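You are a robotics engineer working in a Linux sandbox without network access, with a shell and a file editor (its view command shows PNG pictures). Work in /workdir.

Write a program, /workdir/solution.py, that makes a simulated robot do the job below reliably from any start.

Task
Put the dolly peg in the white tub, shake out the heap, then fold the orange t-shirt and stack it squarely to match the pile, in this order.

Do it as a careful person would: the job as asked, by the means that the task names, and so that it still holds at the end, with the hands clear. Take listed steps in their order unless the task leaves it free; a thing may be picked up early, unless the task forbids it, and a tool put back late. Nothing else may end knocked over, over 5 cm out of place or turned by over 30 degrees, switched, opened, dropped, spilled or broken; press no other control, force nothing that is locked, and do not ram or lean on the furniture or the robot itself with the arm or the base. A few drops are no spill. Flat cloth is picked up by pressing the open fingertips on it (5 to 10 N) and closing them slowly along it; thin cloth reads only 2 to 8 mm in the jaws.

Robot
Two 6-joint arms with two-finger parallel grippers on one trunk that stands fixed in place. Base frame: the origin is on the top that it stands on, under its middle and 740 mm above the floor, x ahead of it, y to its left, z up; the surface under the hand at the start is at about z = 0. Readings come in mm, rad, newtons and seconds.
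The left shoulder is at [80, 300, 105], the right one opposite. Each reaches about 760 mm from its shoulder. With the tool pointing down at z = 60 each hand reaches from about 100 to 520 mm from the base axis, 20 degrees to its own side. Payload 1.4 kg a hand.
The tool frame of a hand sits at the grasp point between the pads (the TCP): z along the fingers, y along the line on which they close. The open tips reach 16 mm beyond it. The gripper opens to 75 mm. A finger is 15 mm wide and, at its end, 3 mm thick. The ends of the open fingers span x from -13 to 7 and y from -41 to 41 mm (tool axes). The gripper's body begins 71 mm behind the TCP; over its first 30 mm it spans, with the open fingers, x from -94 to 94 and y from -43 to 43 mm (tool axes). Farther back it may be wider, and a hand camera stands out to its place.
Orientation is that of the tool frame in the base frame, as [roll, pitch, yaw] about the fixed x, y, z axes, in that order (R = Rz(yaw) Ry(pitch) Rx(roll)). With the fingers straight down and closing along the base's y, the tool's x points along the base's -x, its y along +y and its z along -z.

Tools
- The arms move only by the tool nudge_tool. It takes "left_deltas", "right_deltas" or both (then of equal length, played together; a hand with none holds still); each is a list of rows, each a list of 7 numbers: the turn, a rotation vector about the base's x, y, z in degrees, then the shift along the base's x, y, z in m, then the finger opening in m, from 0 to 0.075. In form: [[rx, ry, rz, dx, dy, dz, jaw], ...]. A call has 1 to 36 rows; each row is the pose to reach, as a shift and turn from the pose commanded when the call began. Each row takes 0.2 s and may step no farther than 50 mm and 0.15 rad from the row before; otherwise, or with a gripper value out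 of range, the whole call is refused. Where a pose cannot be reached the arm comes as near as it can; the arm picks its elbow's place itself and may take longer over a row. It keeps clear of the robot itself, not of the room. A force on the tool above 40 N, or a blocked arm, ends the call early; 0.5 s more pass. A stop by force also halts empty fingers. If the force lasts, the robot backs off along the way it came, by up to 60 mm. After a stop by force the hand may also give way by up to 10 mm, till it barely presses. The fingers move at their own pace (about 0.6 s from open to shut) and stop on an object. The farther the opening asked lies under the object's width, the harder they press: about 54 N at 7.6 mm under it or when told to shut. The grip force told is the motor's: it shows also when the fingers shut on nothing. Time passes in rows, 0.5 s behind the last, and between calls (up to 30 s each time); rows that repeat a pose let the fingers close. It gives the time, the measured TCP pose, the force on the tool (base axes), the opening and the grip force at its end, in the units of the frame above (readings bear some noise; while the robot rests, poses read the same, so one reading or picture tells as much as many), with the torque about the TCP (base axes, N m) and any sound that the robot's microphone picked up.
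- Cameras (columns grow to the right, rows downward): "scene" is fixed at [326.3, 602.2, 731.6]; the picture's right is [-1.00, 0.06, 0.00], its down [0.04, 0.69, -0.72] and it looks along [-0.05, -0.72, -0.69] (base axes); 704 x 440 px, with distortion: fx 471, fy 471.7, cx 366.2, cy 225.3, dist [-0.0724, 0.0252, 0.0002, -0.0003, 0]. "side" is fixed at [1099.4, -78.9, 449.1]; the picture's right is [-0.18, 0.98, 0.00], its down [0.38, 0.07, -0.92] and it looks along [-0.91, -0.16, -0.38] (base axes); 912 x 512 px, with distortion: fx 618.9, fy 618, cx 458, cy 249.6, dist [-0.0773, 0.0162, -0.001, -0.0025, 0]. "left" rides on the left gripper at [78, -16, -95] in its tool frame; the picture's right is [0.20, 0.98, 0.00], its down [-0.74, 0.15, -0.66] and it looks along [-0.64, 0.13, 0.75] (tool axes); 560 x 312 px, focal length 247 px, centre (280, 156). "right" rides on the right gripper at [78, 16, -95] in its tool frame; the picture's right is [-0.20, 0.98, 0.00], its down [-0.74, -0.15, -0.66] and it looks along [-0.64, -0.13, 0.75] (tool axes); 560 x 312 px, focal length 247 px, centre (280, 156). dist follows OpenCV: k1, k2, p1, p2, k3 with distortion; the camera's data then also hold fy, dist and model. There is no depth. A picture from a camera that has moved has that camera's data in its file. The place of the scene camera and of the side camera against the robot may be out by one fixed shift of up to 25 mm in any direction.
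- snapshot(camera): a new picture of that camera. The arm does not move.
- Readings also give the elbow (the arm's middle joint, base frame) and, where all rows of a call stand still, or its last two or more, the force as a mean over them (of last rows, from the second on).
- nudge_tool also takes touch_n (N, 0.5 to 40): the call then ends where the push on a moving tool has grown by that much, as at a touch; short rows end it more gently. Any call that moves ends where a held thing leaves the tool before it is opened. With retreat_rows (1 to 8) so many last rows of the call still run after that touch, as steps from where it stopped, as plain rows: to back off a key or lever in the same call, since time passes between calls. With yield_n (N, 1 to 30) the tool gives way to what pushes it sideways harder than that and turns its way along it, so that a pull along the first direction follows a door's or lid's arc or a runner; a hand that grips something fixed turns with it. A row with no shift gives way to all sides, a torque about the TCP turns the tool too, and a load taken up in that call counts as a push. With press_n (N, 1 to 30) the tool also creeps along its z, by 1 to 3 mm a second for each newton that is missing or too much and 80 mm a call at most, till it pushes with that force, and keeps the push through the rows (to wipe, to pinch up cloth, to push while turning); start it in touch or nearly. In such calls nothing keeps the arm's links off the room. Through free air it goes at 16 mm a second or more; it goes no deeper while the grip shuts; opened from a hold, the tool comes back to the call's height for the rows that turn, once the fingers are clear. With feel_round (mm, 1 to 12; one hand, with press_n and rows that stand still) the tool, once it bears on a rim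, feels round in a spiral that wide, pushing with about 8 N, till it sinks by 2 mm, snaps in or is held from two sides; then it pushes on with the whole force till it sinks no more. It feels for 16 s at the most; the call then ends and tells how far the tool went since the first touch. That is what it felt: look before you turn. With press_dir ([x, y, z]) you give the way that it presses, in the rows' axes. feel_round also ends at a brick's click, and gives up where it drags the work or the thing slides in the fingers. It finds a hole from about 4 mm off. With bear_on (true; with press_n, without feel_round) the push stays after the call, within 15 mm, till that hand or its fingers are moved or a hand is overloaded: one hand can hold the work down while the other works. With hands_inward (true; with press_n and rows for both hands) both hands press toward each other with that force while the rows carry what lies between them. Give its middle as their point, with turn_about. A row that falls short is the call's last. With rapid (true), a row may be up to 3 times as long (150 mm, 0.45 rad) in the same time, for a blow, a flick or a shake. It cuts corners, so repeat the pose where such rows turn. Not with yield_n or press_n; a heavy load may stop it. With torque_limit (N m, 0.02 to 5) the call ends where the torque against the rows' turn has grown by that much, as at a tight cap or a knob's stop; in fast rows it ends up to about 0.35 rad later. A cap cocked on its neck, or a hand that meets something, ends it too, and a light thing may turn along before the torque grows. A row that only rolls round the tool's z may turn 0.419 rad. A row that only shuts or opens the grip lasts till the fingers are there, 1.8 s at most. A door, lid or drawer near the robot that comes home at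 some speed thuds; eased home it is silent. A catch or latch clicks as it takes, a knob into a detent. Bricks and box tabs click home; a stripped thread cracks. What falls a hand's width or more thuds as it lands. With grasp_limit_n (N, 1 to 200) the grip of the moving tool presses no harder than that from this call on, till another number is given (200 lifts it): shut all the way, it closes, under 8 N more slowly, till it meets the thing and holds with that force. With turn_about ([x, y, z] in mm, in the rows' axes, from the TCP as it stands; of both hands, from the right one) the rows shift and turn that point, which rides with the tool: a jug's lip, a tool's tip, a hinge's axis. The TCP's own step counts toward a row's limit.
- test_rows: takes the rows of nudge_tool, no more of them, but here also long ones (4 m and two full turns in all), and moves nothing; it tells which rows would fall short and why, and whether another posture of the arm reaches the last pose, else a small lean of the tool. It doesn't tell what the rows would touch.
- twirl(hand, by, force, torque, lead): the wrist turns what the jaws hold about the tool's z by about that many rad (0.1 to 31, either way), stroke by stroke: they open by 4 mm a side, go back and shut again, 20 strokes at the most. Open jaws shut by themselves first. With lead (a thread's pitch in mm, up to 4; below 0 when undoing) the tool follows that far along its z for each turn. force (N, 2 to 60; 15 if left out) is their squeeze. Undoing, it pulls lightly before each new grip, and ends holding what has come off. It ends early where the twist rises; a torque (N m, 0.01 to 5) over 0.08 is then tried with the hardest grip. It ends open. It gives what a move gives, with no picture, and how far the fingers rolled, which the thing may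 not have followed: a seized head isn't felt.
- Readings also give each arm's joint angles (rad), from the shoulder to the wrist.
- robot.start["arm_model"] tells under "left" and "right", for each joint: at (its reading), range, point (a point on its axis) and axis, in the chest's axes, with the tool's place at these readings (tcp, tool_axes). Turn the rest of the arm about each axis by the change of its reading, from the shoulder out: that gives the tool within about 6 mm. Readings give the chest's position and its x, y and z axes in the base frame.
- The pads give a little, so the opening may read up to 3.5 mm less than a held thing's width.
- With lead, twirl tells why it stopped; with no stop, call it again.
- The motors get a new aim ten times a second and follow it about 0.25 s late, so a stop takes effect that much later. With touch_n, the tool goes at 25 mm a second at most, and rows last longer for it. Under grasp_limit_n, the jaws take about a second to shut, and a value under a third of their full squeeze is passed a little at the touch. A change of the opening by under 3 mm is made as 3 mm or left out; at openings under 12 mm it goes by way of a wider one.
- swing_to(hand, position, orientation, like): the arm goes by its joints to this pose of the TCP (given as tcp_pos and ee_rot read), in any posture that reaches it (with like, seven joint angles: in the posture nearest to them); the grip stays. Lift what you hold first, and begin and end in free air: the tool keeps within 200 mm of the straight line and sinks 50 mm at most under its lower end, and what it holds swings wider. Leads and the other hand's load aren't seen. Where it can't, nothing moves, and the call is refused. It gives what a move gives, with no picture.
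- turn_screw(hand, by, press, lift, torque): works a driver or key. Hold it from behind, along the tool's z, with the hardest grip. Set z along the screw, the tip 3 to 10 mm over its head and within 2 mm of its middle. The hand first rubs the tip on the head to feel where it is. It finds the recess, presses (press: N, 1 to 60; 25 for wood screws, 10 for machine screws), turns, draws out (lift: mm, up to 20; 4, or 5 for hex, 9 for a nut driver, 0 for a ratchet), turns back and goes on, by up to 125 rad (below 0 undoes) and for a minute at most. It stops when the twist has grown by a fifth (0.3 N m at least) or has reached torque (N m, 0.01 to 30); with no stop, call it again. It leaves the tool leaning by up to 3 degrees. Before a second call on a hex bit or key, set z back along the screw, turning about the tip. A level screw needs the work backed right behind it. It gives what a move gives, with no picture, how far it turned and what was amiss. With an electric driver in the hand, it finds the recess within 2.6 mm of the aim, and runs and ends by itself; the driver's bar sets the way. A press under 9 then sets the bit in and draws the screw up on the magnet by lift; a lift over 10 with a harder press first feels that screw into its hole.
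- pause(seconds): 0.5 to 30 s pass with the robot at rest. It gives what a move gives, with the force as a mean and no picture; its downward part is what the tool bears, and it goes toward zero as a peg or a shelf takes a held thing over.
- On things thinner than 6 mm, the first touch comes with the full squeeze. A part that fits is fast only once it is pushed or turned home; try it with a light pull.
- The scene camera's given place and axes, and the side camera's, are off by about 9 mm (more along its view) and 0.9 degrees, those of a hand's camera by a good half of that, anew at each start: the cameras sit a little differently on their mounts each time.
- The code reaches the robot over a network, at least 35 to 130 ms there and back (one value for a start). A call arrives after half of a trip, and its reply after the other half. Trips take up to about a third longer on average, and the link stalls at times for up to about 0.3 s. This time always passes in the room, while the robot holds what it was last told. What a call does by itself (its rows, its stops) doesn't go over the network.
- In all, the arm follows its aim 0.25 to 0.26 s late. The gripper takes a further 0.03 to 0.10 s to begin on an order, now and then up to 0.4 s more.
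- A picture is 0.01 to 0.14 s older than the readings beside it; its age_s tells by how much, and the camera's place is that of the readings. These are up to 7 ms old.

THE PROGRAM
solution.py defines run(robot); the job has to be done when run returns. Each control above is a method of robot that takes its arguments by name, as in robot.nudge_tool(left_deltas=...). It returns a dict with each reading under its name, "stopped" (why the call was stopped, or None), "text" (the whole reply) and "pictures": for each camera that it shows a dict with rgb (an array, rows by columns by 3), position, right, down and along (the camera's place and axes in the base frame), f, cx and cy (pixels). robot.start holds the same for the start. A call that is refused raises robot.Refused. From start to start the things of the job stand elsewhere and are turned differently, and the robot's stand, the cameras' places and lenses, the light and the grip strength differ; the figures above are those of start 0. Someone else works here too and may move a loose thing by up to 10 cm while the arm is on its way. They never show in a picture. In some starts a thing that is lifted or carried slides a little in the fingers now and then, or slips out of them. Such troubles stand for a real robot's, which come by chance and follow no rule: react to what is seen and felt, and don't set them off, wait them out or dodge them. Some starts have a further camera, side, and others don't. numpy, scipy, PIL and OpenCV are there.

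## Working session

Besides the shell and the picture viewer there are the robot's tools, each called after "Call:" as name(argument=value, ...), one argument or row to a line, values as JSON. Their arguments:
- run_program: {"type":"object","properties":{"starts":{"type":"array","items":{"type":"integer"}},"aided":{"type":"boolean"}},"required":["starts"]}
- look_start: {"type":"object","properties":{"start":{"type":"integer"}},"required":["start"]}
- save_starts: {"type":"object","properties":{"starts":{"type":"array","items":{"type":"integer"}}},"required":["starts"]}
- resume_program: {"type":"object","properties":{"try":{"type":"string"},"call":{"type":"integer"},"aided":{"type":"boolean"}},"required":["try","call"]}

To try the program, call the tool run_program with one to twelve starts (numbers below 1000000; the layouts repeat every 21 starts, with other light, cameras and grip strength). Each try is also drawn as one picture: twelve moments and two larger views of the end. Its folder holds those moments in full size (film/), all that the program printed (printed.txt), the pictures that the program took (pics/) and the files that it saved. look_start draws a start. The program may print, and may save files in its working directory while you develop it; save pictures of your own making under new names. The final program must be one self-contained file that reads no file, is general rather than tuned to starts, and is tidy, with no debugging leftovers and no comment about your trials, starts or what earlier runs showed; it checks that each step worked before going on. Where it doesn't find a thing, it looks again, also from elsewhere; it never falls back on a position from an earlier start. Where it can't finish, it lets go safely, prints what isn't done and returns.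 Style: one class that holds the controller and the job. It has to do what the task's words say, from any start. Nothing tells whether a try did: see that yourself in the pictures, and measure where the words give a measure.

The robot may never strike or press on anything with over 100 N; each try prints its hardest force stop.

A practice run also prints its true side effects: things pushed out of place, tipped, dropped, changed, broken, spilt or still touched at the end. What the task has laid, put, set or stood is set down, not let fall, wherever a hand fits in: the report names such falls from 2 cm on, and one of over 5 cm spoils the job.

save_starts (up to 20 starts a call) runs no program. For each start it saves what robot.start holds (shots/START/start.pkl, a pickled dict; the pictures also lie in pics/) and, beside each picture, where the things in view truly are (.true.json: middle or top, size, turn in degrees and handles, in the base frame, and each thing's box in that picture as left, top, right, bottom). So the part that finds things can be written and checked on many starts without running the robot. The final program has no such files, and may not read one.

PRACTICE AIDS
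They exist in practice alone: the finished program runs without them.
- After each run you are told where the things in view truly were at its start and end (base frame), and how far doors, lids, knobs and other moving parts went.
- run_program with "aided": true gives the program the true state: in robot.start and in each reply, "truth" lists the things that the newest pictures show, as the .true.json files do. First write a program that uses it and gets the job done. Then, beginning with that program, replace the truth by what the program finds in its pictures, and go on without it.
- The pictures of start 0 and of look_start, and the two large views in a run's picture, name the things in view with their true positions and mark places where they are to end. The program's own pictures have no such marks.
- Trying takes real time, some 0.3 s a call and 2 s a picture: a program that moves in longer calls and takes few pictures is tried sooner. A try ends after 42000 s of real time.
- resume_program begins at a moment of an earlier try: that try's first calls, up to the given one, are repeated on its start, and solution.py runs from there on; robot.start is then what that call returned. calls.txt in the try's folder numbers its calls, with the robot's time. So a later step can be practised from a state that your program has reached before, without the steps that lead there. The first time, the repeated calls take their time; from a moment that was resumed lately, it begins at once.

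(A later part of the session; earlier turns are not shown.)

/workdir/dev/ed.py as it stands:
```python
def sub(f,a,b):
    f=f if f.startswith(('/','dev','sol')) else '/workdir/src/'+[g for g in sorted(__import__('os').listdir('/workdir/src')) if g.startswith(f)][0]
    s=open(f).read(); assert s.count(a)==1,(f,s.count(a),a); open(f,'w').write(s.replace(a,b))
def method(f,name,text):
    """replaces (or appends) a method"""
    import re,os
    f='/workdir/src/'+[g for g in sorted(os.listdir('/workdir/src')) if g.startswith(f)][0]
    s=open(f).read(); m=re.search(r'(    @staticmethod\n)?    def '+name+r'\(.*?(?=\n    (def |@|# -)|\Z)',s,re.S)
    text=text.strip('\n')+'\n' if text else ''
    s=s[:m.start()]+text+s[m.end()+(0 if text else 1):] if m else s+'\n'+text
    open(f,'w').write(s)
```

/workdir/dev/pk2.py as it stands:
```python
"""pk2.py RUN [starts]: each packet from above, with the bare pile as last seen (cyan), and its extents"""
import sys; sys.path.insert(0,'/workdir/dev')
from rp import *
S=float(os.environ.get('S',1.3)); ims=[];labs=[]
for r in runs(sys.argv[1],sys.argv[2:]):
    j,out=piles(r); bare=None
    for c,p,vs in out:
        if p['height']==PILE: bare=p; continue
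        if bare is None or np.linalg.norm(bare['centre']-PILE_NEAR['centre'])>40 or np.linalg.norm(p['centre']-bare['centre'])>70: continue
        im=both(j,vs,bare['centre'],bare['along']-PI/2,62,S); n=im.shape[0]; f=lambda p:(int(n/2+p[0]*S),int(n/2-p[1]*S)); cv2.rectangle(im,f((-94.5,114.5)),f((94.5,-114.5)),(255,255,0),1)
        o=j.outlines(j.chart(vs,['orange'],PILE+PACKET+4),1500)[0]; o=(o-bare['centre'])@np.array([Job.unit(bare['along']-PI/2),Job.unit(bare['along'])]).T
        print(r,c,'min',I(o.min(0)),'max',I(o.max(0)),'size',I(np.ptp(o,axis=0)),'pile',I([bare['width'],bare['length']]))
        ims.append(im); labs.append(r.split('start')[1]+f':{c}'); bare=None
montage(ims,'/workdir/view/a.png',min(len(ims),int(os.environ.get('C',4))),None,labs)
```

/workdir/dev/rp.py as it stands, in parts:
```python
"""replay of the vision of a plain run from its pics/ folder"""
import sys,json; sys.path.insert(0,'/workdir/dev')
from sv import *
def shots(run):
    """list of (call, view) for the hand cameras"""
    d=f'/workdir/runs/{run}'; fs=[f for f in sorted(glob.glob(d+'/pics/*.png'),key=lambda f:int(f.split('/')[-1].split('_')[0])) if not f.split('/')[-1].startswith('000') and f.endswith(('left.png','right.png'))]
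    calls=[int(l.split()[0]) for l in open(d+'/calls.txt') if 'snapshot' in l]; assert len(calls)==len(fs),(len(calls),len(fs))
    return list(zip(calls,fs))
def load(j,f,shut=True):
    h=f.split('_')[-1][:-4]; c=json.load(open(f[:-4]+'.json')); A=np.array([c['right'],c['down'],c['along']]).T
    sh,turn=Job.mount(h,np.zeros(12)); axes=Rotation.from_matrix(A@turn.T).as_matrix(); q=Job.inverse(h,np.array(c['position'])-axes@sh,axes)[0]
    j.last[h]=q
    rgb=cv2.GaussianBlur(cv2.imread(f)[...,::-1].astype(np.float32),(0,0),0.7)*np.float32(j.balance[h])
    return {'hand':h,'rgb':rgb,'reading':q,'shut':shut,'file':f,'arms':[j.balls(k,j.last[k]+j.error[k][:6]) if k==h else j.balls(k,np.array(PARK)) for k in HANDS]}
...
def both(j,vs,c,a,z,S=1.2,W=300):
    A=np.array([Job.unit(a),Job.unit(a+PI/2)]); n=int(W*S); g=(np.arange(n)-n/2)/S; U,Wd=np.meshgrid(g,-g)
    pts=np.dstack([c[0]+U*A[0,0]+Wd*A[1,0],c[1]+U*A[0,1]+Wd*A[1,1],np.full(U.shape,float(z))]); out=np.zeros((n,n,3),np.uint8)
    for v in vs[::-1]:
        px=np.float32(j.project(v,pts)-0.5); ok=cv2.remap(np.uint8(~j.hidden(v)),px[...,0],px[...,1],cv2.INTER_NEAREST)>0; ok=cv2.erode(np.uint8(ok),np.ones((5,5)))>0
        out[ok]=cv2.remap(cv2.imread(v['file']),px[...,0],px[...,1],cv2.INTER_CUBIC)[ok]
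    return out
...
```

Call:
run_program(
  starts=[112,113,114,115,116,117,118,119,120,125,126,129],
)

```text
start 112: the program ran to its end; ended at 538 s after 360 calls; force stops 0; side effects: none; picture: runs/060_start112/film.png
truly, at the start (base frame, mm): dolly peg middle [435.0, -298.0, 9.0], turned -18.0 degrees; dolly tub top [536.0, -287.0, 4.0], turned 0.0 degrees; orange t-shirt middle [254.0, -203.0, 32.0], its own corners (two of the hem, then the upper outer ends) [[250.0, -124.0, 1.0], [259.0, -196.0, 1.0], [156.0, -252.0, 1.0], [331.0, -148.0, 1.0]], the middle of its top edge [232.0, -287.0, 5.0], 21% lying open; white tub middle [536.0, -287.0, 23.0], turned 0.0 degrees; folded blue t-shirt middle [745.0, -189.0, 31.0], turned 17.0 degrees; folded white t-shirt middle [749.0, -187.0, 10.0], turned 14.0 degrees
truly, at the end (base frame, mm): dolly peg middle [538.0, -279.0, 13.0], turned 179.0 degrees; dolly tub top [536.0, -278.0, 4.0], turned 0.0 degrees; orange t-shirt middle [744.0, -180.0, 55.0], its own corners (two of the hem, then the upper outer ends) [[691.0, -81.0, 43.0], [753.0, -66.0, 43.0], [717.0, -161.0, 43.0], [752.0, -151.0, 56.0]], the middle of its top edge [708.0, -81.0, 49.0], 29% lying open

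start 113: the program ran to its end; ended at 540 s after 391 calls; force stops 0; side effects: none; picture: runs/060_start113/film.png
truly, at the start (base frame, mm): dolly peg middle [446.0, -225.0, 9.0], turned 15.0 degrees; dolly tub top [552.0, -299.0, 4.0], turned -3.0 degrees; orange t-shirt middle [254.0, -203.0, 32.0], its own corners (two of the hem, then the upper outer ends) [[250.0, -124.0, 1.0], [259.0, -196.0, 1.0], [156.0, -252.0, 1.0], [331.0, -148.0, 1.0]], the middle of its top edge [232.0, -287.0, 5.0], 21% lying open; white tub middle [552.0, -299.0, 23.0], turned -3.0 degrees; folded blue t-shirt middle [770.0, -216.0, 31.0], turned 27.0 degrees; folded white t-shirt middle [781.0, -214.0, 10.0], turned 24.0 degrees
truly, at the end (base frame, mm): dolly peg middle [563.0, -290.0, 13.0], turned -5.0 degrees; dolly tub top [555.0, -292.0, 4.0], turned -3.0 degrees; orange t-shirt middle [775.0, -217.0, 57.0], its own corners (two of the hem, then the upper outer ends) [[731.0, -151.0, 52.0], [749.0, -133.0, 50.0], [731.0, -199.0, 43.0], [773.0, -177.0, 72.0]], the middle of its top edge [723.0, -116.0, 47.0], 28% lying open

start 114: the program ran to its end; ended at 622 s after 422 calls; force stops 0; side effects: none; picture: runs/060_start114/film.png
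truly, at the start (base frame, mm): dolly peg middle [439.0, -282.0, 9.0], turned 26.0 degrees; dolly tub top [551.0, -314.0, 4.0], turned -8.0 degrees; orange t-shirt middle [236.0, -197.0, 32.0], its own corners (two of the hem, then the upper outer ends) [[240.0, -276.0, 1.0], [231.0, -204.0, 1.0], [334.0, -148.0, 1.0], [159.0, -252.0, 1.0]], the middle of its top edge [258.0, -113.0, 5.0], 21% lying open; white tub middle [551.0, -314.0, 23.0], turned -8.0 degrees; folded blue t-shirt middle [774.0, -156.0, 31.0], turned -19.0 degrees; folded white t-shirt middle [779.0, -161.0, 10.0], turned -22.0 degrees
truly, at the end (base frame, mm): dolly peg middle [561.0, -305.0, 13.0], turned -12.0 degrees; dolly tub top [554.0, -307.0, 4.0], turned -9.0 degrees; orange t-shirt middle [773.0, -178.0, 57.0], its own corners (two of the hem, then the upper outer ends) [[793.0, -92.0, 46.0], [776.0, -127.0, 54.0], [766.0, -143.0, 48.0], [815.0, -157.0, 57.0]], the middle of its top edge [816.0, -68.0, 43.0], 28% lying open

start 115: the program ran to its end; ended at 610 s after 408 calls; force stops 0; side effects: none; picture: runs/060_start115/film.png
truly, at the start (base frame, mm): dolly peg middle [438.0, -308.0, 9.0], turned 5.0 degrees; dolly tub top [544.0, -263.0, 4.0], turned 9.0 degrees; orange t-shirt middle [254.0, -203.0, 32.0], its own corners (two of the hem, then the upper outer ends) [[250.0, -124.0, 1.0], [259.0, -196.0, 1.0], [156.0, -252.0, 1.0], [331.0, -148.0, 1.0]], the middle of its top edge [232.0, -287.0, 5.0], 21% lying open; white tub middle [544.0, -263.0, 23.0], turned 9.0 degrees; folded blue t-shirt middle [730.0, -194.0, 31.0], turned 8.0 degrees; folded white t-shirt middle [733.0, -192.0, 10.0], turned 5.0 degrees
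truly, at the end (base frame, mm): dolly peg middle [539.0, -262.0, 13.0], turned 14.0 degrees; dolly tub top [544.0, -258.0, 4.0], turned 9.0 degrees; orange t-shirt middle [729.0, -189.0, 55.0], its own corners (two of the hem, then the upper outer ends) [[701.0, -91.0, 43.0], [757.0, -88.0, 43.0], [722.0, -187.0, 43.0], [729.0, -145.0, 53.0]], the middle of its top edge [719.0, -82.0, 46.0], 28% lying open

start 116: the program ran to its end; ended at 1445 s after 931 calls; force stops 0; side effects: none; picture: runs/060_start116/film.png
truly, at the start (base frame, mm): dolly peg middle [450.0, -237.0, 9.0], turned 7.0 degrees; dolly tub top [557.0, -298.0, 4.0], turned 8.0 degrees; orange t-shirt middle [236.0, -197.0, 32.0], its own corners (two of the hem, then the upper outer ends) [[240.0, -276.0, 1.0], [231.0, -204.0, 1.0], [334.0, -148.0, 1.0], [159.0, -252.0, 1.0]], the middle of its top edge [258.0, -113.0, 5.0], 21% lying open; white tub middle [557.0, -298.0, 23.0], turned 8.0 degrees; folded blue t-shirt middle [777.0, -220.0, 31.0], turned 28.0 degrees; folded white t-shirt middle [788.0, -218.0, 10.0], turned 25.0 degrees
truly, at the end (base frame, mm): dolly peg middle [563.0, -294.0, 13.0], turned 7.0 degrees; dolly tub top [555.0, -291.0, 4.0], turned 8.0 degrees; orange t-shirt middle [777.0, -219.0, 56.0], its own corners (two of the hem, then the upper outer ends) [[711.0, -123.0, 43.0], [748.0, -139.0, 43.0], [814.0, -192.0, 44.0], [804.0, -165.0, 65.0]], the middle of its top edge [728.0, -128.0, 50.0], 26% lying open

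start 117: the program ran to its end; ended at 1453 s after 964 calls; force stops 0; side effects: none; picture: runs/060_start117/film.png
truly, at the start (base frame, mm): dolly peg middle [434.0, -232.0, 9.0], turned -15.0 degrees; dolly tub top [554.0, -295.0, 4.0], turned -9.0 degrees; orange t-shirt middle [236.0, -197.0, 32.0], its own corners (two of the hem, then the upper outer ends) [[240.0, -276.0, 1.0], [231.0, -204.0, 1.0], [334.0, -148.0, 1.0], [159.0, -252.0, 1.0]], the middle of its top edge [258.0, -113.0, 5.0], 21% lying open; white tub middle [554.0, -295.0, 23.0], turned -9.0 degrees; folded blue t-shirt middle [762.0, -174.0, 31.0], turned 11.0 degrees; folded white t-shirt middle [764.0, -172.0, 10.0], turned 9.0 degrees
truly, at the end (base frame, mm): dolly peg middle [565.0, -289.0, 13.0], turned 170.0 degrees; dolly tub top [560.0, -283.0, 4.0], turned -8.0 degrees; orange t-shirt middle [762.0, -162.0, 55.0], its own corners (two of the hem, then the upper outer ends) [[695.0, -62.0, 47.0], [779.0, -52.0, 43.0], [714.0, -130.0, 42.0], [795.0, -132.0, 61.0]], the middle of its top edge [755.0, -52.0, 54.0], 27% lying open

start 118: the program ran to its end; ended at 541 s after 369 calls; force stops 0; side effects: none; picture: runs/060_start118/film.png
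truly, at the start (base frame, mm): dolly peg middle [452.0, -244.0, 9.0], turned 11.0 degrees; dolly tub top [550.0, -255.0, 4.0], turned 4.0 degrees; orange t-shirt middle [254.0, -203.0, 32.0], its own corners (two of the hem, then the upper outer ends) [[250.0, -124.0, 1.0], [259.0, -196.0, 1.0], [156.0, -252.0, 1.0], [331.0, -148.0, 1.0]], the middle of its top edge [232.0, -287.0, 5.0], 21% lying open; white tub middle [550.0, -255.0, 23.0], turned 4.0 degrees; folded blue t-shirt middle [734.0, -267.0, 31.0], turned 7.0 degrees; folded white t-shirt middle [738.0, -265.0, 10.0], turned 4.0 degrees
truly, at the end (base frame, mm): dolly peg middle [555.0, -251.0, 13.0], turned 1.0 degrees; dolly tub top [547.0, -246.0, 4.0], turned 4.0 degrees; orange t-shirt middle [728.0, -262.0, 54.0], its own corners (two of the hem, then the upper outer ends) [[717.0, -168.0, 43.0], [786.0, -144.0, 43.0], [707.0, -250.0, 43.0], [760.0, -204.0, 50.0]], the middle of its top edge [703.0, -158.0, 51.0], 28% lying open

start 119: the program ran to its end; ended at 564 s after 378 calls; force stops 0; side effects: none; picture: runs/060_start119/film.png
truly, at the start (base frame, mm): dolly peg middle [434.0, -286.0, 9.0], turned -8.0 degrees; dolly tub top [550.0, -284.0, 4.0], turned -8.0 degrees; orange t-shirt middle [254.0, -203.0, 32.0], its own corners (two of the hem, then the upper outer ends) [[250.0, -124.0, 1.0], [259.0, -196.0, 1.0], [156.0, -252.0, 1.0], [331.0, -148.0, 1.0]], the middle of its top edge [232.0, -287.0, 5.0], 21% lying open; white tub middle [550.0, -284.0, 23.0], turned -8.0 degrees; folded blue t-shirt middle [776.0, -214.0, 31.0], turned 8.0 degrees; folded white t-shirt middle [780.0, -212.0, 10.0], turned 5.0 degrees
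truly, at the end (base frame, mm): dolly peg middle [557.0, -281.0, 13.0], turned -8.0 degrees; dolly tub top [552.0, -278.0, 4.0], turned -7.0 degrees; orange t-shirt middle [780.0, -203.0, 55.0], its own corners (two of the hem, then the upper outer ends) [[767.0, -112.0, 44.0], [812.0, -98.0, 43.0], [745.0, -206.0, 42.0], [774.0, -159.0, 53.0]], the middle of its top edge [767.0, -100.0, 47.0], 28% lying open

start 120: the program ran to its end; ended at 1542 s after 966 calls; force stops 0; side effects: none; picture: runs/060_start120/film.png
truly, at the start (base frame, mm): dolly peg middle [436.0, -306.0, 9.0], turned -25.0 degrees; dolly tub top [548.0, -285.0, 4.0], turned 10.0 degrees; orange t-shirt middle [236.0, -197.0, 32.0], its own corners (two of the hem, then the upper outer ends) [[240.0, -276.0, 1.0], [231.0, -204.0, 1.0], [334.0, -148.0, 1.0], [159.0, -252.0, 1.0]], the middle of its top edge [258.0, -113.0, 5.0], 21% lying open; white tub middle [548.0, -285.0, 23.0], turned 10.0 degrees; folded blue t-shirt middle [770.0, -155.0, 31.0], turned -17.0 degrees; folded white t-shirt middle [778.0, -159.0, 10.0], turned -19.0 degrees
truly, at the end (base frame, mm): dolly peg middle [548.0, -278.0, 13.0], turned -174.0 degrees; dolly tub top [548.0, -272.0, 4.0], turned 9.0 degrees; orange t-shirt middle [778.0, -151.0, 57.0], its own corners (two of the hem, then the upper outer ends) [[807.0, -71.0, 43.0], [849.0, -105.0, 59.0], [740.0, -124.0, 42.0], [823.0, -105.0, 58.0]], the middle of its top edge [832.0, -50.0, 37.0], 28% lying open

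start 125: the program ran to its end; ended at 677 s after 457 calls; force stops 0; side effects: none; picture: runs/060_start125/film.png
truly, at the start (base frame, mm): dolly peg middle [435.0, -228.0, 9.0], turned -7.0 degrees; dolly tub top [549.0, -244.0, 4.0], turned 3.0 degrees; orange t-shirt middle [254.0, -203.0, 32.0], its own corners (two of the hem, then the upper outer ends) [[250.0, -124.0, 1.0], [259.0, -196.0, 1.0], [156.0, -252.0, 1.0], [331.0, -148.0, 1.0]], the middle of its top edge [232.0, -287.0, 5.0], 21% lying open; white tub middle [549.0, -244.0, 23.0], turned 3.0 degrees; folded blue t-shirt middle [800.0, -194.0, 31.0], turned 35.0 degrees; folded white t-shirt middle [811.0, -192.0, 10.0], turned 33.0 degrees
truly, at the end (base frame, mm): dolly peg middle [550.0, -224.0, 13.0], turned -179.0 degrees; dolly tub top [549.0, -234.0, 4.0], turned 3.0 degrees; orange t-shirt middle [799.0, -196.0, 56.0], its own corners (two of the hem, then the upper outer ends) [[730.0, -126.0, 43.0], [758.0, -121.0, 45.0], [765.0, -215.0, 43.0], [771.0, -151.0, 57.0]], the middle of its top edge [740.0, -101.0, 47.0], 28% lying open

start 126: the program ran to its end; ended at 555 s after 396 calls; force stops 0; side effects: none; picture: runs/060_start126/film.png
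truly, at the start (base frame, mm): dolly peg middle [442.0, -236.0, 9.0], turned -20.0 degrees; dolly tub top [552.0, -265.0, 4.0], turned -1.0 degrees; orange t-shirt middle [254.0, -203.0, 32.0], its own corners (two of the hem, then the upper outer ends) [[250.0, -124.0, 1.0], [259.0, -196.0, 1.0], [156.0, -252.0, 1.0], [331.0, -148.0, 1.0]], the middle of its top edge [232.0, -287.0, 5.0], 21% lying open; white tub middle [552.0, -265.0, 23.0], turned -1.0 degrees; round pocket frame middle [312.0, 218.0, -180.0], turned -180.0 degrees; green glass wedge middle [167.0, 312.0, -183.0], turned 96.0 degrees; red glass wedge middle [97.0, 312.0, -183.0], turned -76.0 degrees; slab glass board middle [97.0, 228.0, -196.0], turned 180.0 degrees; folded blue t-shirt middle [807.0, -180.0, 31.0], turned -5.0 degrees; folded white t-shirt middle [819.0, -182.0, 10.0], turned -7.0 degrees
truly, at the end (base frame, mm): dolly peg middle [568.0, -260.0, 13.0], turned 173.0 degrees; dolly tub top [556.0, -257.0, 4.0], turned -1.0 degrees; orange t-shirt middle [812.0, -192.0, 56.0], its own corners (two of the hem, then the upper outer ends) [[823.0, -109.0, 45.0], [840.0, -108.0, 43.0], [808.0, -177.0, 42.0], [837.0, -169.0, 61.0]], the middle of its top edge [807.0, -79.0, 46.0], 29% lying open

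start 129: the program ran to its end; ended at 661 s after 442 calls; force stops 2, the hardest at 40 N; side effects: none; picture: runs/060_start129/film.png
truly, at the start (base frame, mm): dolly peg middle [444.0, -224.0, 9.0], turned 10.0 degrees; dolly tub top [545.0, -240.0, 4.0], turned -1.0 degrees; orange t-shirt middle [254.0, -203.0, 32.0], its own corners (two of the hem, then the upper outer ends) [[250.0, -124.0, 1.0], [259.0, -196.0, 1.0], [156.0, -252.0, 1.0], [331.0, -148.0, 1.0]], the middle of its top edge [232.0, -287.0, 5.0], 21% lying open; white tub middle [545.0, -240.0, 23.0], turned -1.0 degrees; folded blue t-shirt middle [812.0, -163.0, 31.0], turned 30.0 degrees
truly, at the end (base frame, mm): dolly peg middle [555.0, -225.0, 13.0], turned -2.0 degrees; dolly tub top [551.0, -230.0, 4.0], turned -1.0 degrees; orange t-shirt middle [849.0, -148.0, 51.0], its own corners (two of the hem, then the upper outer ends) [[800.0, -75.0, 43.0], [852.0, -24.0, 16.0], [823.0, -139.0, 46.0], [840.0, -134.0, 64.0]], the middle of its top edge [797.0, -58.0, 49.0], 29% lying open
```

```bash
cd /workdir; python3 dev/rp.py 060 | cut -c10-; cat > /tmp/e.py <<'EOF'
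import sys; sys.path.insert(0,'/workdir/dev')
from ed import *
sub('dev/pk2.py',"        im=both(","        vs=vs+[load(j,f) for k,f in shots(r) if c<k<=c+4 and int(r[:3])>=60]\n        im=both(")
EOF
python3 /tmp/e.py; S=1.05 C=5 python3 dev/pk2.py 060
```

```text
112 [72](742,-187)17 [79](741,-186)17 [101](725,-192)21 [192](351,5)1* [207](740,-188)16 [217](629,-182)10 [227](515,-181)10 [237](426,-175)8 [266](426,-169)8* [270](427,-169)9* [275](426,-169)7* [293](503,-173)-14* [311](579,-185)-6* [328](655,-187)-1* [345](736,-177)18*
113 [26](788,-220)29 [32](787,-218)29 [40](785,-210)29 [76](785,-212)28 [83](786,-212)29 [105](772,-214)28 [196](365,6)0* [211](456,12)1* [225](787,-220)29 [229](787,-212)28 [241](671,-192)19 [251](554,-182)18 [261](439,-180)17 [290](441,-181)16* [294](442,-180)18* [299](441,-180)17* [317](531,-175)-20* [336](614,-211)-28* [354](697,-235)0* [372](782,-212)33* [376](784,-211)32*
114 [72](783,-169)-17 [76](782,-169)-19 [83](780,-166)-19 [105](760,-169)-19 [262](781,-170)-19 [272](651,-188)-25 [282](528,-194)-22 [292](417,-175)-19 [321](410,-171)-20* [325](406,-172)-25* [330](408,-170)-21* [349](490,-181)11* [353](490,-179)12* [372](590,-162)10* [390](689,-158)-1* [407](780,-176)-22*
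115 [77](736,-200)8 [84](736,-199)9 [106](719,-205)12 [239](734,-201)8 [249](612,-179)27 [259](502,-176)10 [269](427,-176)7 [298](424,-174)7* [302](424,-174)6* [307](424,-173)7* [325](486,-174)-14* [343](555,-189)-9* [361](642,-194)-4* [379](731,-189)9*
116 [26](774,-227)30 [30](239,-180)25* [34](772,-224)29 [38](770,-219)30 [51](236,-173)17* [62](238,-178)25* [66](238,-179)25* [70](773,-224)30 [74](771,-223)29 [79](772,-223)28 [101](751,-228)30 [299](344,-33)37* [314](770,-226)27 [324](655,-203)18 [334](536,-198)15 [344](425,-175)13 [373](422,-182)10* [377](425,-189)12* [382](422,-183)10* [400](425,-174)13 [405](425,-176)13 [423](513,-174)-14 [441](596,-206)-31 [458](682,-237)-2 [475](770,-221)27 [757](771,-221)25 [767](657,-200)16 [777](536,-194)13 [787](428,-181)12 [816](429,-187)16* [820](429,-187)16* [825](429,-187)15* [843](506,-189)-17* [847](507,-188)-18* [866](584,-224)-27* [884](670,-248)5* [900](718,-243)16* [916](767,-225)29*
117 [36](760,-174)13 [51](239,-173)18* [62](241,-180)25* [66](241,-180)25* [76](760,-171)12 [83](759,-170)13 [105](738,-177)17 [252](361,9)0* [267](759,-173)12 [277](645,-169)9 [287](531,-173)8 [297](423,-184)8 [347](419,-206)5* [351](422,-217)7* [356](419,-206)5* [377](421,-182)7 [382](421,-183)7 [400](509,-178)2 [418](595,-176)0 [435](672,-175)4 [452](753,-162)13 [798](753,-162)13 [808](636,-161)12 [818](521,-168)9 [828](425,-174)7 [857](434,-171)6* [861](426,-164)0* [866](433,-169)6* [884](513,-167)-7* [902](595,-174)-2* [919](673,-169)2* [937](756,-158)8*
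118 [26](735,-273)9 [30](731,-274)-16 [34](734,-277)8 [38](734,-271)8 [52](713,-277)-9* [63](733,-278)6 [67](730,-275)-16 [71](734,-277)9 [75](731,-276)7 [80](731,-276)7 [102](732,-275)2 [192](353,8)1* [207](730,-278)5 [217](618,-242)7 [227](516,-206)6 [237](428,-177)5 [266](424,-182)4* [270](421,-179)2* [275](425,-180)5* [293](490,-192)-27* [297](491,-190)-26* [315](558,-223)-30* [332](636,-257)-20* [350](723,-267)8* [354](725,-265)9*
119 [73](776,-212)9 [77](769,-212)8 [84](773,-214)11 [106](739,-226)12 [198](335,-29)38* [213](770,-216)9 [223](664,-202)7 [233](553,-196)7 [243](447,-176)7 [253](420,-176)1 [282](422,-177)2* [286](420,-178)0* [291](420,-174)3* [309](504,-186)-14* [328](590,-203)-3* [346](687,-209)-3* [363](775,-203)10*
120 [71](773,-159)-15 [75](775,-160)-16 [82](771,-156)-17 [104](745,-158)-16 [243](366,1)-2* [258](775,-160)-18 [268](653,-175)-11 [278](545,-180)-11 [288](435,-180)-11 [302](433,-181)-13 [307](433,-181)-12 [325](500,-182)11 [344](589,-163)7 [362](677,-151)8 [380](772,-163)-23 [384](770,-162)-23 [791](773,-166)-24 [801](646,-180)-18 [811](526,-184)-18 [821](423,-176)-17 [850](423,-167)-16* [854](421,-171)-18* [859](424,-166)-15* [877](493,-164)15* [881](490,-167)11* [900](577,-147)11* [919](669,-136)0* [935](721,-137)0* [951](778,-147)-19*
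125 [26](795,-202)38 [30](792,-197)38 [34](795,-203)37 [38](793,-191)37 [63](793,-200)39 [67](795,-203)38 [71](800,-198)37 [78](796,-195)36 [100](798,-179)37 [268](793,-200)39 [283](807,-201)36 [293](683,-179)26 [303](562,-178)18 [313](447,-172)13 [342](445,-175)14* [346](444,-178)14* [351](445,-175)14* [369](518,-180)-21* [373](519,-178)-21* [392](599,-210)-21* [410](696,-228)7* [426](746,-219)20* [442](793,-200)39*
126 [72](816,-175)0 [76](813,-173)-4 [83](814,-171)-3 [105](780,-182)-8 [195](351,-19)-48* [210](815,-174)-93 [220](703,-179)-90 [230](593,-180)-90 [240](487,-177)-90 [250](425,-180)-90 [300](424,-189)-94* [304](424,-192)-95* [309](425,-191)-94* [328](538,-191)-90* [346](625,-186)-90* [364](718,-180)-90* [382](816,-175)-91*
129 [36](825,-143)33 [72](830,-149)32 [76](829,-147)32 [83](827,-146)32 [105](818,-170)18 [218](351,-24)46* [233](827,-147)32 [243](720,-155)38 [253](600,-154)14 [263](484,-168)13 [273](426,-175)5 [302](436,-179)2* [306](432,-174)0* [311](436,-179)2* [329](518,-183)-11* [347](601,-197)-9* [364](677,-198)3* [379](701,-191)9* [394](718,-186)10* [411](790,-170)16* [427](849,-141)38*
060_start112 266 min (-99,-104) max (101,111) size (200,216) pile (185,220)
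060_start113 290 min (-88,-115) max (91,111) size (180,226) pile (186,223)
060_start114 321 min (-98,-112) max (87,111) size (185,223) pile (185,221)
060_start115 298 min (-95,-109) max (92,110) size (187,218) pile (184,220)
060_start116 373 min (-93,-155) max (91,123) size (184,278) pile (186,222)
060_start116 816 min (-92,-120) max (93,102) size (186,222) pile (186,221)
060_start117 347 min (-96,-168) max (81,104) size (177,273) pile (185,222)
060_start117 857 min (-83,-108) max (102,111) size (184,219) pile (185,222)
060_start118 266 min (-102,-113) max (94,105) size (196,218) pile (186,222)
060_start119 282 min (-92,-111) max (92,105) size (184,216) pile (184,224)
060_start120 850 min (-98,-101) max (96,120) size (194,220) pile (188,218)
060_start125 342 min (-96,-119) max (91,105) size (187,224) pile (188,220)
060_start126 300 min (-102,-99) max (124,99) size (226,198) pile (184,226)
060_start129 302 min (-91,-110) max (110,107) size (201,217) pile (188,221)
```

View /workdir/view/a.png

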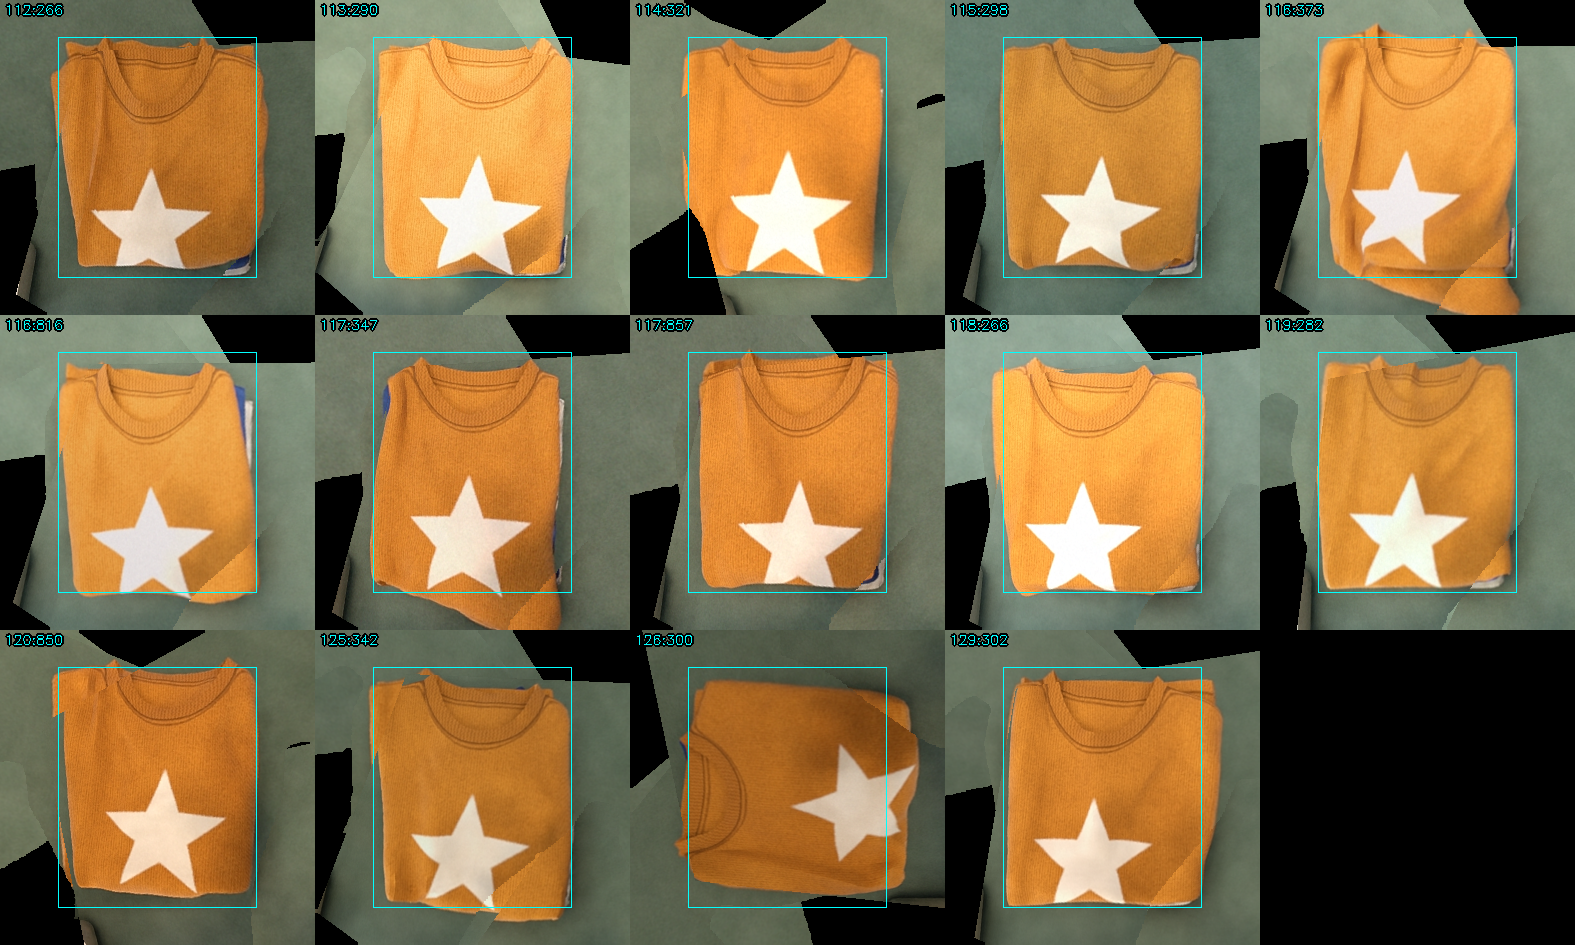

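```bash
cd /workdir; ls; ls tries 2>/dev/null | tail -30; cat dev/ends.py
```

```text
backup
dev
pics
queue.txt
runs
shots
solution.py
src
start0
view
"""ends.py RUN [starts]: crops of the last film frame round the orange shirt"""
import sys; sys.path.insert(0,'/workdir/dev')
from rp import *
ims=[];labs=[]; H=int(os.environ.get('H',300))
for r in runs(sys.argv[1],sys.argv[2:]):
    d='/workdir/runs/'+r; im=cv2.imread(sorted(glob.glob(d+'/film/*.png'))[-1]); p=json.load(open(d+'/pics/000_scene.json')); k=im.shape[1]/cv2.imread(d+'/pics/000_scene.png').shape[1]
    j,out=piles(r); c=[q for _,q,_ in out if q['centre'][0]>650][-1]['centre']
    e=np.append(c,45)-p['position']; z=e@p['along']; c=(k*float(p['cx']+p['f']*(e@p['right'])/z),k*float(p['cy']+p['f']*(e@p['down'])/z)); w=int(k*190*p['f']/z)
    ims.append(cv2.resize(cv2.getRectSubPix(im,(2*w,int(1.6*w)),c),(int(H*1.25),H),interpolation=cv2.INTER_CUBIC)); labs.append(r.split('start')[1])
montage(ims,'/workdir/view/a.png',min(len(ims),int(os.environ.get('C',4))),None,labs)
```

```bash
cd /workdir; cat src/80_pile* ; cat src/90_job*
```

```text
    # ---- The pile ----

    def find_pile(self, views, collar=None):
        """The pile, bare or with the shirt on it; its collar heads near to a given way, else away from its star."""
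        for colours, height in ((['blue'], PILE), (['blue', 'orange'], PILE + PACKET)):
            for outline in self.outlines(self.chart(views, colours, height - 8), 15000):
                pile = {**self.box(outline), 'height': height}
                if 200 < pile['length'] < 320 and 165 < pile['width'] < 270:
                    if collar is None:
                        star = self.inside(cv2.convexHull(outline), 14) & (self.chart(views, ['white'], PILE) > 0.5)
                        if star.sum() < 50 or height > PILE:
                            continue
                        collar = self.heading(pile['centre'] - self.cells(star).mean(0))
                    return {**pile, 'along': collar + self.wrap(4 * (pile['along'] - collar)) / 4}
        return None

    def look_at_pile(self, pile):
        """Finds the pile anew, allowing for how the shirt on it shifts its outline."""
        self.blocks['pile'] = pile
        self.withdraw()
        self.travel({'left': PARK})
        pile = self.search('pile', lambda views: self.find_pile(views, pile['along']), pile['centre'])
        bulge = self.bulge * np.exp(1j * pile['along'])
        self.blocks['pile'] = {**pile, 'centre': pile['centre'] - [bulge.real, bulge.imag]}
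        return self.blocks['pile']

    def plan_drag(self, pile, goal):
        """The way of a fingertip on the pile's top that draws it toward a goal, following like a trailer.

        Points in the plane are complex numbers here.
        """
        step = complex(*(goal['centre'] - pile['centre']))
        step *= min(1, STROKE / abs(step)) / 4
        a, b = np.mgrid[-1:1:21j, -1:1:21j].reshape(2, -1)
        grip = a * (pile['length'] / 2 - 48) + 1j * b * (pile['width'] / 2 - 38)
        turn, way = np.full(len(grip), pile['along']), []
        for count in range(5):
            arm = grip * np.exp(1j * turn)
            way.append(complex(*pile['centre']) + count * step + arm)
            turn = turn + (count < 4) * (arm.conj() * step).imag / GYRATION ** 2
        over = abs(way[0] - complex(BASE_X, -BASE_Y)) - REACH
        cost = (90 * abs(self.wrap(turn - goal['along'])) + 3 * np.maximum(abs(a), abs(b)) ** 4 + 0.02 * abs(grip)
                + 5 * np.maximum(over, 0) + 0.3 * np.maximum(over + 60, 0))
        way = np.array(way)[:, cost.argmin()]
        return np.c_[way.real, way.imag]

    def drag(self, pile, goal):
        """Draws the pile one stroke toward a goal, with the shut fingers pressed on its top; gives how far they went."""
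        way, height = self.plan_drag(pile, goal), pile['height'] - 4
        axes = self.euler('ZYZ', self.heading(way[0] - [BASE_X, -BASE_Y]), PI / 2 + 1.1, 1.9)

        def at(point, above=0.0):
            return self.posture('right', np.append(point, height + above), axes, ahead=TIP, floor=20.0)

        on, force = [at(point) for point in way], PRESS * np.append(0.5 * self.unit(self.heading(way[-1] - way[0])), -1)
        self.move({'right': [at(way[0], 110), at(way[0], 40)]}, {'right': 0.0}, step=90, hold=1)
        self.move({'right': [at(way[0], 12), on[0], on[0] + self.load('right', on[0], -PRESS * UP)]}, step=16, hold=1)
        if abs(self.tips('right')[2] - height) > 20:
            raise Mishap('the fingers have come down on something else')
        self.move({'right': [q + self.load('right', q, force) for q in on]}, step=14, hold=1)
        self.move({'right': [on[-1], at(way[-1], 25)]})
        return way[-1] - way[0]

    def plan_shove(self, pile, goal):
        """The way of a fingertip on the pile's near side that steers it toward a goal, and that side's inward heading."""
        rest, half = goal['centre'] - pile['centre'], goal['width'] / 2 - 8
        count = int(np.linalg.norm(rest) / SHOVE) + 1

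        def misses(x):
            length, twists = x[0], x[0] * x[1:] / CURVE
            headings = pile['along'] - PI / 2 + twists.cumsum() - twists / 2
            return np.r_[length * self.unit(headings).sum(1) - rest,
                         55 * self.wrap(pile['along'] + twists.sum() - goal['along']), 5 * x[1:]]

        bounds = np.r_[8, -np.ones(count)], np.r_[1.1 * SHOVE, np.ones(count)]
        length, steer = least_squares(misses, np.mean(bounds, 0), bounds=bounds).x[:2]
        twist, aside = length * steer / CURVE, -SHOVE_GYRATION ** 2 * steer / CURVE
        inward = pile['along'] + twist / 2 - PI / 2
        gone = np.r_[-STANDOFF, -40, -24, np.linspace(0, length, 2 + int(length / 30))]
        part = np.maximum(gone, 0) / length
        turn = pile['along'] + part * twist
        way = np.outer(length * self.unit(inward), part) + aside * self.unit(turn)
        return pile['centre'] + (way + (half - np.minimum(gone, 0)) * self.unit(turn + PI / 2)).T, inward

    def shove(self, pile, goal):
        """Pushes the lowest shirt one stroke toward a goal, in short moves that each make up for what the last has missed.

        The fingertips first feel for the table and then keep just off it. The left hand pushes as far as it reaches,
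        since the right one would wedge on the table so near to its shoulder; its fingers come aslant and so touch to the
        left of their tips. Gives how far they went.
        """
        way, inward = self.plan_shove(pile, goal)
        hand = HANDS[int(np.linalg.norm(way[-1] - [BASE_X, BASE_Y]) > 690)]
        slant = -0.3 * (hand == 'left')
        way = way + 37 * slant * self.unit(inward + PI / 2)
        axes, miss = self.euler('ZYZ', inward + slant, PI / 2 + 0.7, 1.63 * SIDE[hand]), np.zeros(3)

        def at(point):
            return self.posture(hand, point, axes, ahead=TIP, floor=16.0)

        if hand == 'left':
            self.travel({'right': PARK})
        self.travel({hand: at(np.append(way[0], 160))}, {hand: 0.0})
        self.move({hand: [at(np.append(way[0], z)) for z in (90, 35)]}, hold=1)
        q = at(np.append(way[0], 9))
        self.move({hand: [q, q + self.load(hand, q, -7 * UP)]}, step=12, hold=1)
        table = self.tips(hand)[2]
        if table > 16:
            raise Mishap('the fingers have come down on something else')
        self.move({hand: at(np.append(way[0] - 6 * self.unit(inward), table + 15))}, hold=1)
        for point in np.c_[way[1:], np.full(len(way) - 1, table + 7.5)]:
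            self.move({hand: at(point + miss)}, step=12)
            miss = np.clip(miss + (point - self.tips(hand)) * [0.8, 0.8, 0.6], -15, 15)
        self.move({hand: at(point + np.append(-28 * self.unit(inward), 14))})
        return way[-1] - way[3]

    def stroke(self, move, goal):
        """Makes one stroke on the pile, and looks where it has got to."""
        pile = self.blocks.pop('pile')
        try:
            pile = {**pile, 'centre': pile['centre'] + move(pile, goal)}
        except Mishap:
            pass
        self.look_at_pile(pile)

    def fetch_pile(self, goal):
        """Draws the pile to where both hands reach over it."""
        self.look_at_pile(self.blocks['pile'])
        for _ in range(9):
            if np.linalg.norm(goal['centre'] - self.blocks['pile']['centre']) < 24:
                return self.blocks['pile']
            self.stroke(self.drag, goal)
        raise RuntimeError('the pile could not be brought within reach')

    def return_pile(self):
        """Pushes the pile back to its place."""
        home, bare = self.homes['pile'], self.blocks['pile']
        bulge = complex(*(self.look_at_pile(bare)['centre'] - bare['centre'])) * np.exp(-1j * bare['along'])
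        if abs(bulge) < 30:
            self.bulge, self.blocks['pile']['centre'] = bulge, bare['centre']
        for count in range(13):
            pile = self.blocks['pile']
            if (home['centre'] - pile['centre']) @ self.unit(pile['along'] - PI / 2) < max(14, 4 * count - 8):
                self.bulge = 0
                return
            self.stroke(self.shove, home)
        raise RuntimeError('the pile could not be pushed back')

    # ---- The job ----

    def fold(self):
        """Flattens the shirt and halves it, until that has worked; after a miss, it grasps a little deeper."""
        for depth in (0.0, 6.0, 10.0, 0.0):
            shirt, self.depth = self.flatten(), depth
            try:
                self.halve(shirt)
                if self.lies_halved(self.look_at_shirt()[1]):
                    return
            except Mishap:
                self.put_down()
        raise RuntimeError('the shirt could not be halved')

    def lies_neatly(self, pile):
        """Whether the shirt lies square on the pile, edge over edge and with its star in the middle."""
        axes = np.array([self.unit(pile['along']), self.unit(pile['along'] + PI / 2)])
        half, height = np.array([pile['length'], pile['width']]) / 2, PILE + PACKET + 4
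        self.withdraw()
        self.travel({'left': PARK})
        views = self.look_down(pile['centre']) + self.look_down(pile['centre'] - 0.7 * half @ axes)
        for outline in self.outlines(self.chart(views, ['orange'], height), 20000)[:1]:
            hull = cv2.convexHull(outline)[:, 0]
            star = self.cells(self.inside(hull, 10) & (self.chart(views, ['white', 'pale'], height) > 0.5))
            hull, star = (np.float32((points - pile['centre']) @ axes.T) for points in (hull, star))
            beyond = np.array([hull.max(0), -hull.min(0)]) - half
            return (-22 < beyond.min() and beyond.max() < 19 and cv2.contourArea(hull) > 0.87 * np.ptp(hull, axis=0).prod()
                    and len(star) > 300 and abs(star[:, 1].mean() - (hull[:, 1].max() + hull[:, 1].min()) / 2) < 22)
        return False

    def stack(self, pile):
        """Lets the halved shirt down on the pile; tells whether it then lies squarely."""
        for depth in (0.0, 6.0, 10.0):
            outline, self.depth = self.look_at_shirt()[1], depth
            if not self.lies_halved(outline):
                break
            try:
                self.lay_on(outline, pile)
                return self.lies_neatly(pile)
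            except Mishap:
                self.put_down()
        return False

    def unstack(self, pile):
        """Lifts whatever part of the shirt lies on the pile, and lays the shirt out beside it."""
        top = cv2.boxPoints((pile['centre'], (pile['length'], pile['width']), np.degrees(pile['along'])))
        for _ in range(4):
            self.travel({'left': PARK})
            covered = self.inside(top, 6) & (self.chart(self.look_down(pile['centre']), ['orange'], PILE + 8) > 0.5)
            depth = cv2.distanceTransform(np.uint8(covered), cv2.DIST_L2, 3) * CELL
            if depth.max() < 8:
                return
            try:
                self.lay_across('right', self.cells(depth == depth.max())[0], PILE + 8)
            except Mishap:
                self.put_down()
        raise RuntimeError('the shirt could not be taken off the pile')

    def fold_and_stack(self):
        """Folds the shirt onto the pile, which is brought near past the tub; begins anew where it does not lie squarely."""
        self.homes['pile'] = self.look_at_pile(self.search('pile', self.find_pile))
        for spare in (2, 1, 0):
            self.fold()
            self.travel({'left': PARK})
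            self.carry_tub(TUB_ASIDE)
            pile = self.fetch_pile(PILE_NEAR)
            if self.stack(pile):
                return
            if spare:
                self.unstack(pile)
                self.return_pile()
        raise RuntimeError('the shirt does not lie squarely on the pile')

    def put_back(self):
        """Brings the pile and then the tub back to their places."""
        if 'pile' in self.homes:
            self.return_pile()
            self.carry_tub(self.homes['tub'])
            pile, home = self.blocks['pile'], self.homes['pile']
            if np.linalg.norm(pile['centre'] - home['centre']) > 50 or abs(self.wrap(pile['along'] - home['along'])) > PI / 6:
                raise RuntimeError('the pile has come to stand beside its place')
        self.travel(dict.fromkeys(HANDS, PARK))

    def run(self):
        """Does the job; where a step cannot be finished, lets go, tidies up and tells what is not done."""
        steps = [('calibrate the arms', self.calibrate), ('put the peg in the tub', self.put_peg_in_tub),
                 ('shake out, fold and stack the shirt', self.fold_and_stack)]
        for number, (name, step) in enumerate(steps):
            if not self.attempt(step):
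                print('Not done:', '; '.join(name for name, _ in steps[number:]))
                break
        if not self.attempt(self.put_back):
            print('Not done: put the pile and the tub back in their places')

    def attempt(self, step):
        try:
            step()
            return True
        except Exception as error:
            print('Stopped:', error)
        try:
            self.put_down()
            self.withdraw()
        except (RuntimeError, self.robot.Refused):
            pass
        return False


def run(robot):
    Job(robot).run()
```

```bash
cd /workdir; H=330 C=4 python3 dev/ends.py 060; ls runs | grep '^060'; ls runs/060*start129 ; cat queue.txt | head
```

```text
060_start112
060_start113
060_start114
060_start115
060_start116
060_start117
060_start118
060_start119
060_start120
060_start125
060_start126
060_start129
cal.pkl
calls.txt
film
film.png
pics
piles.pkl
printed.txt
solution.py
```

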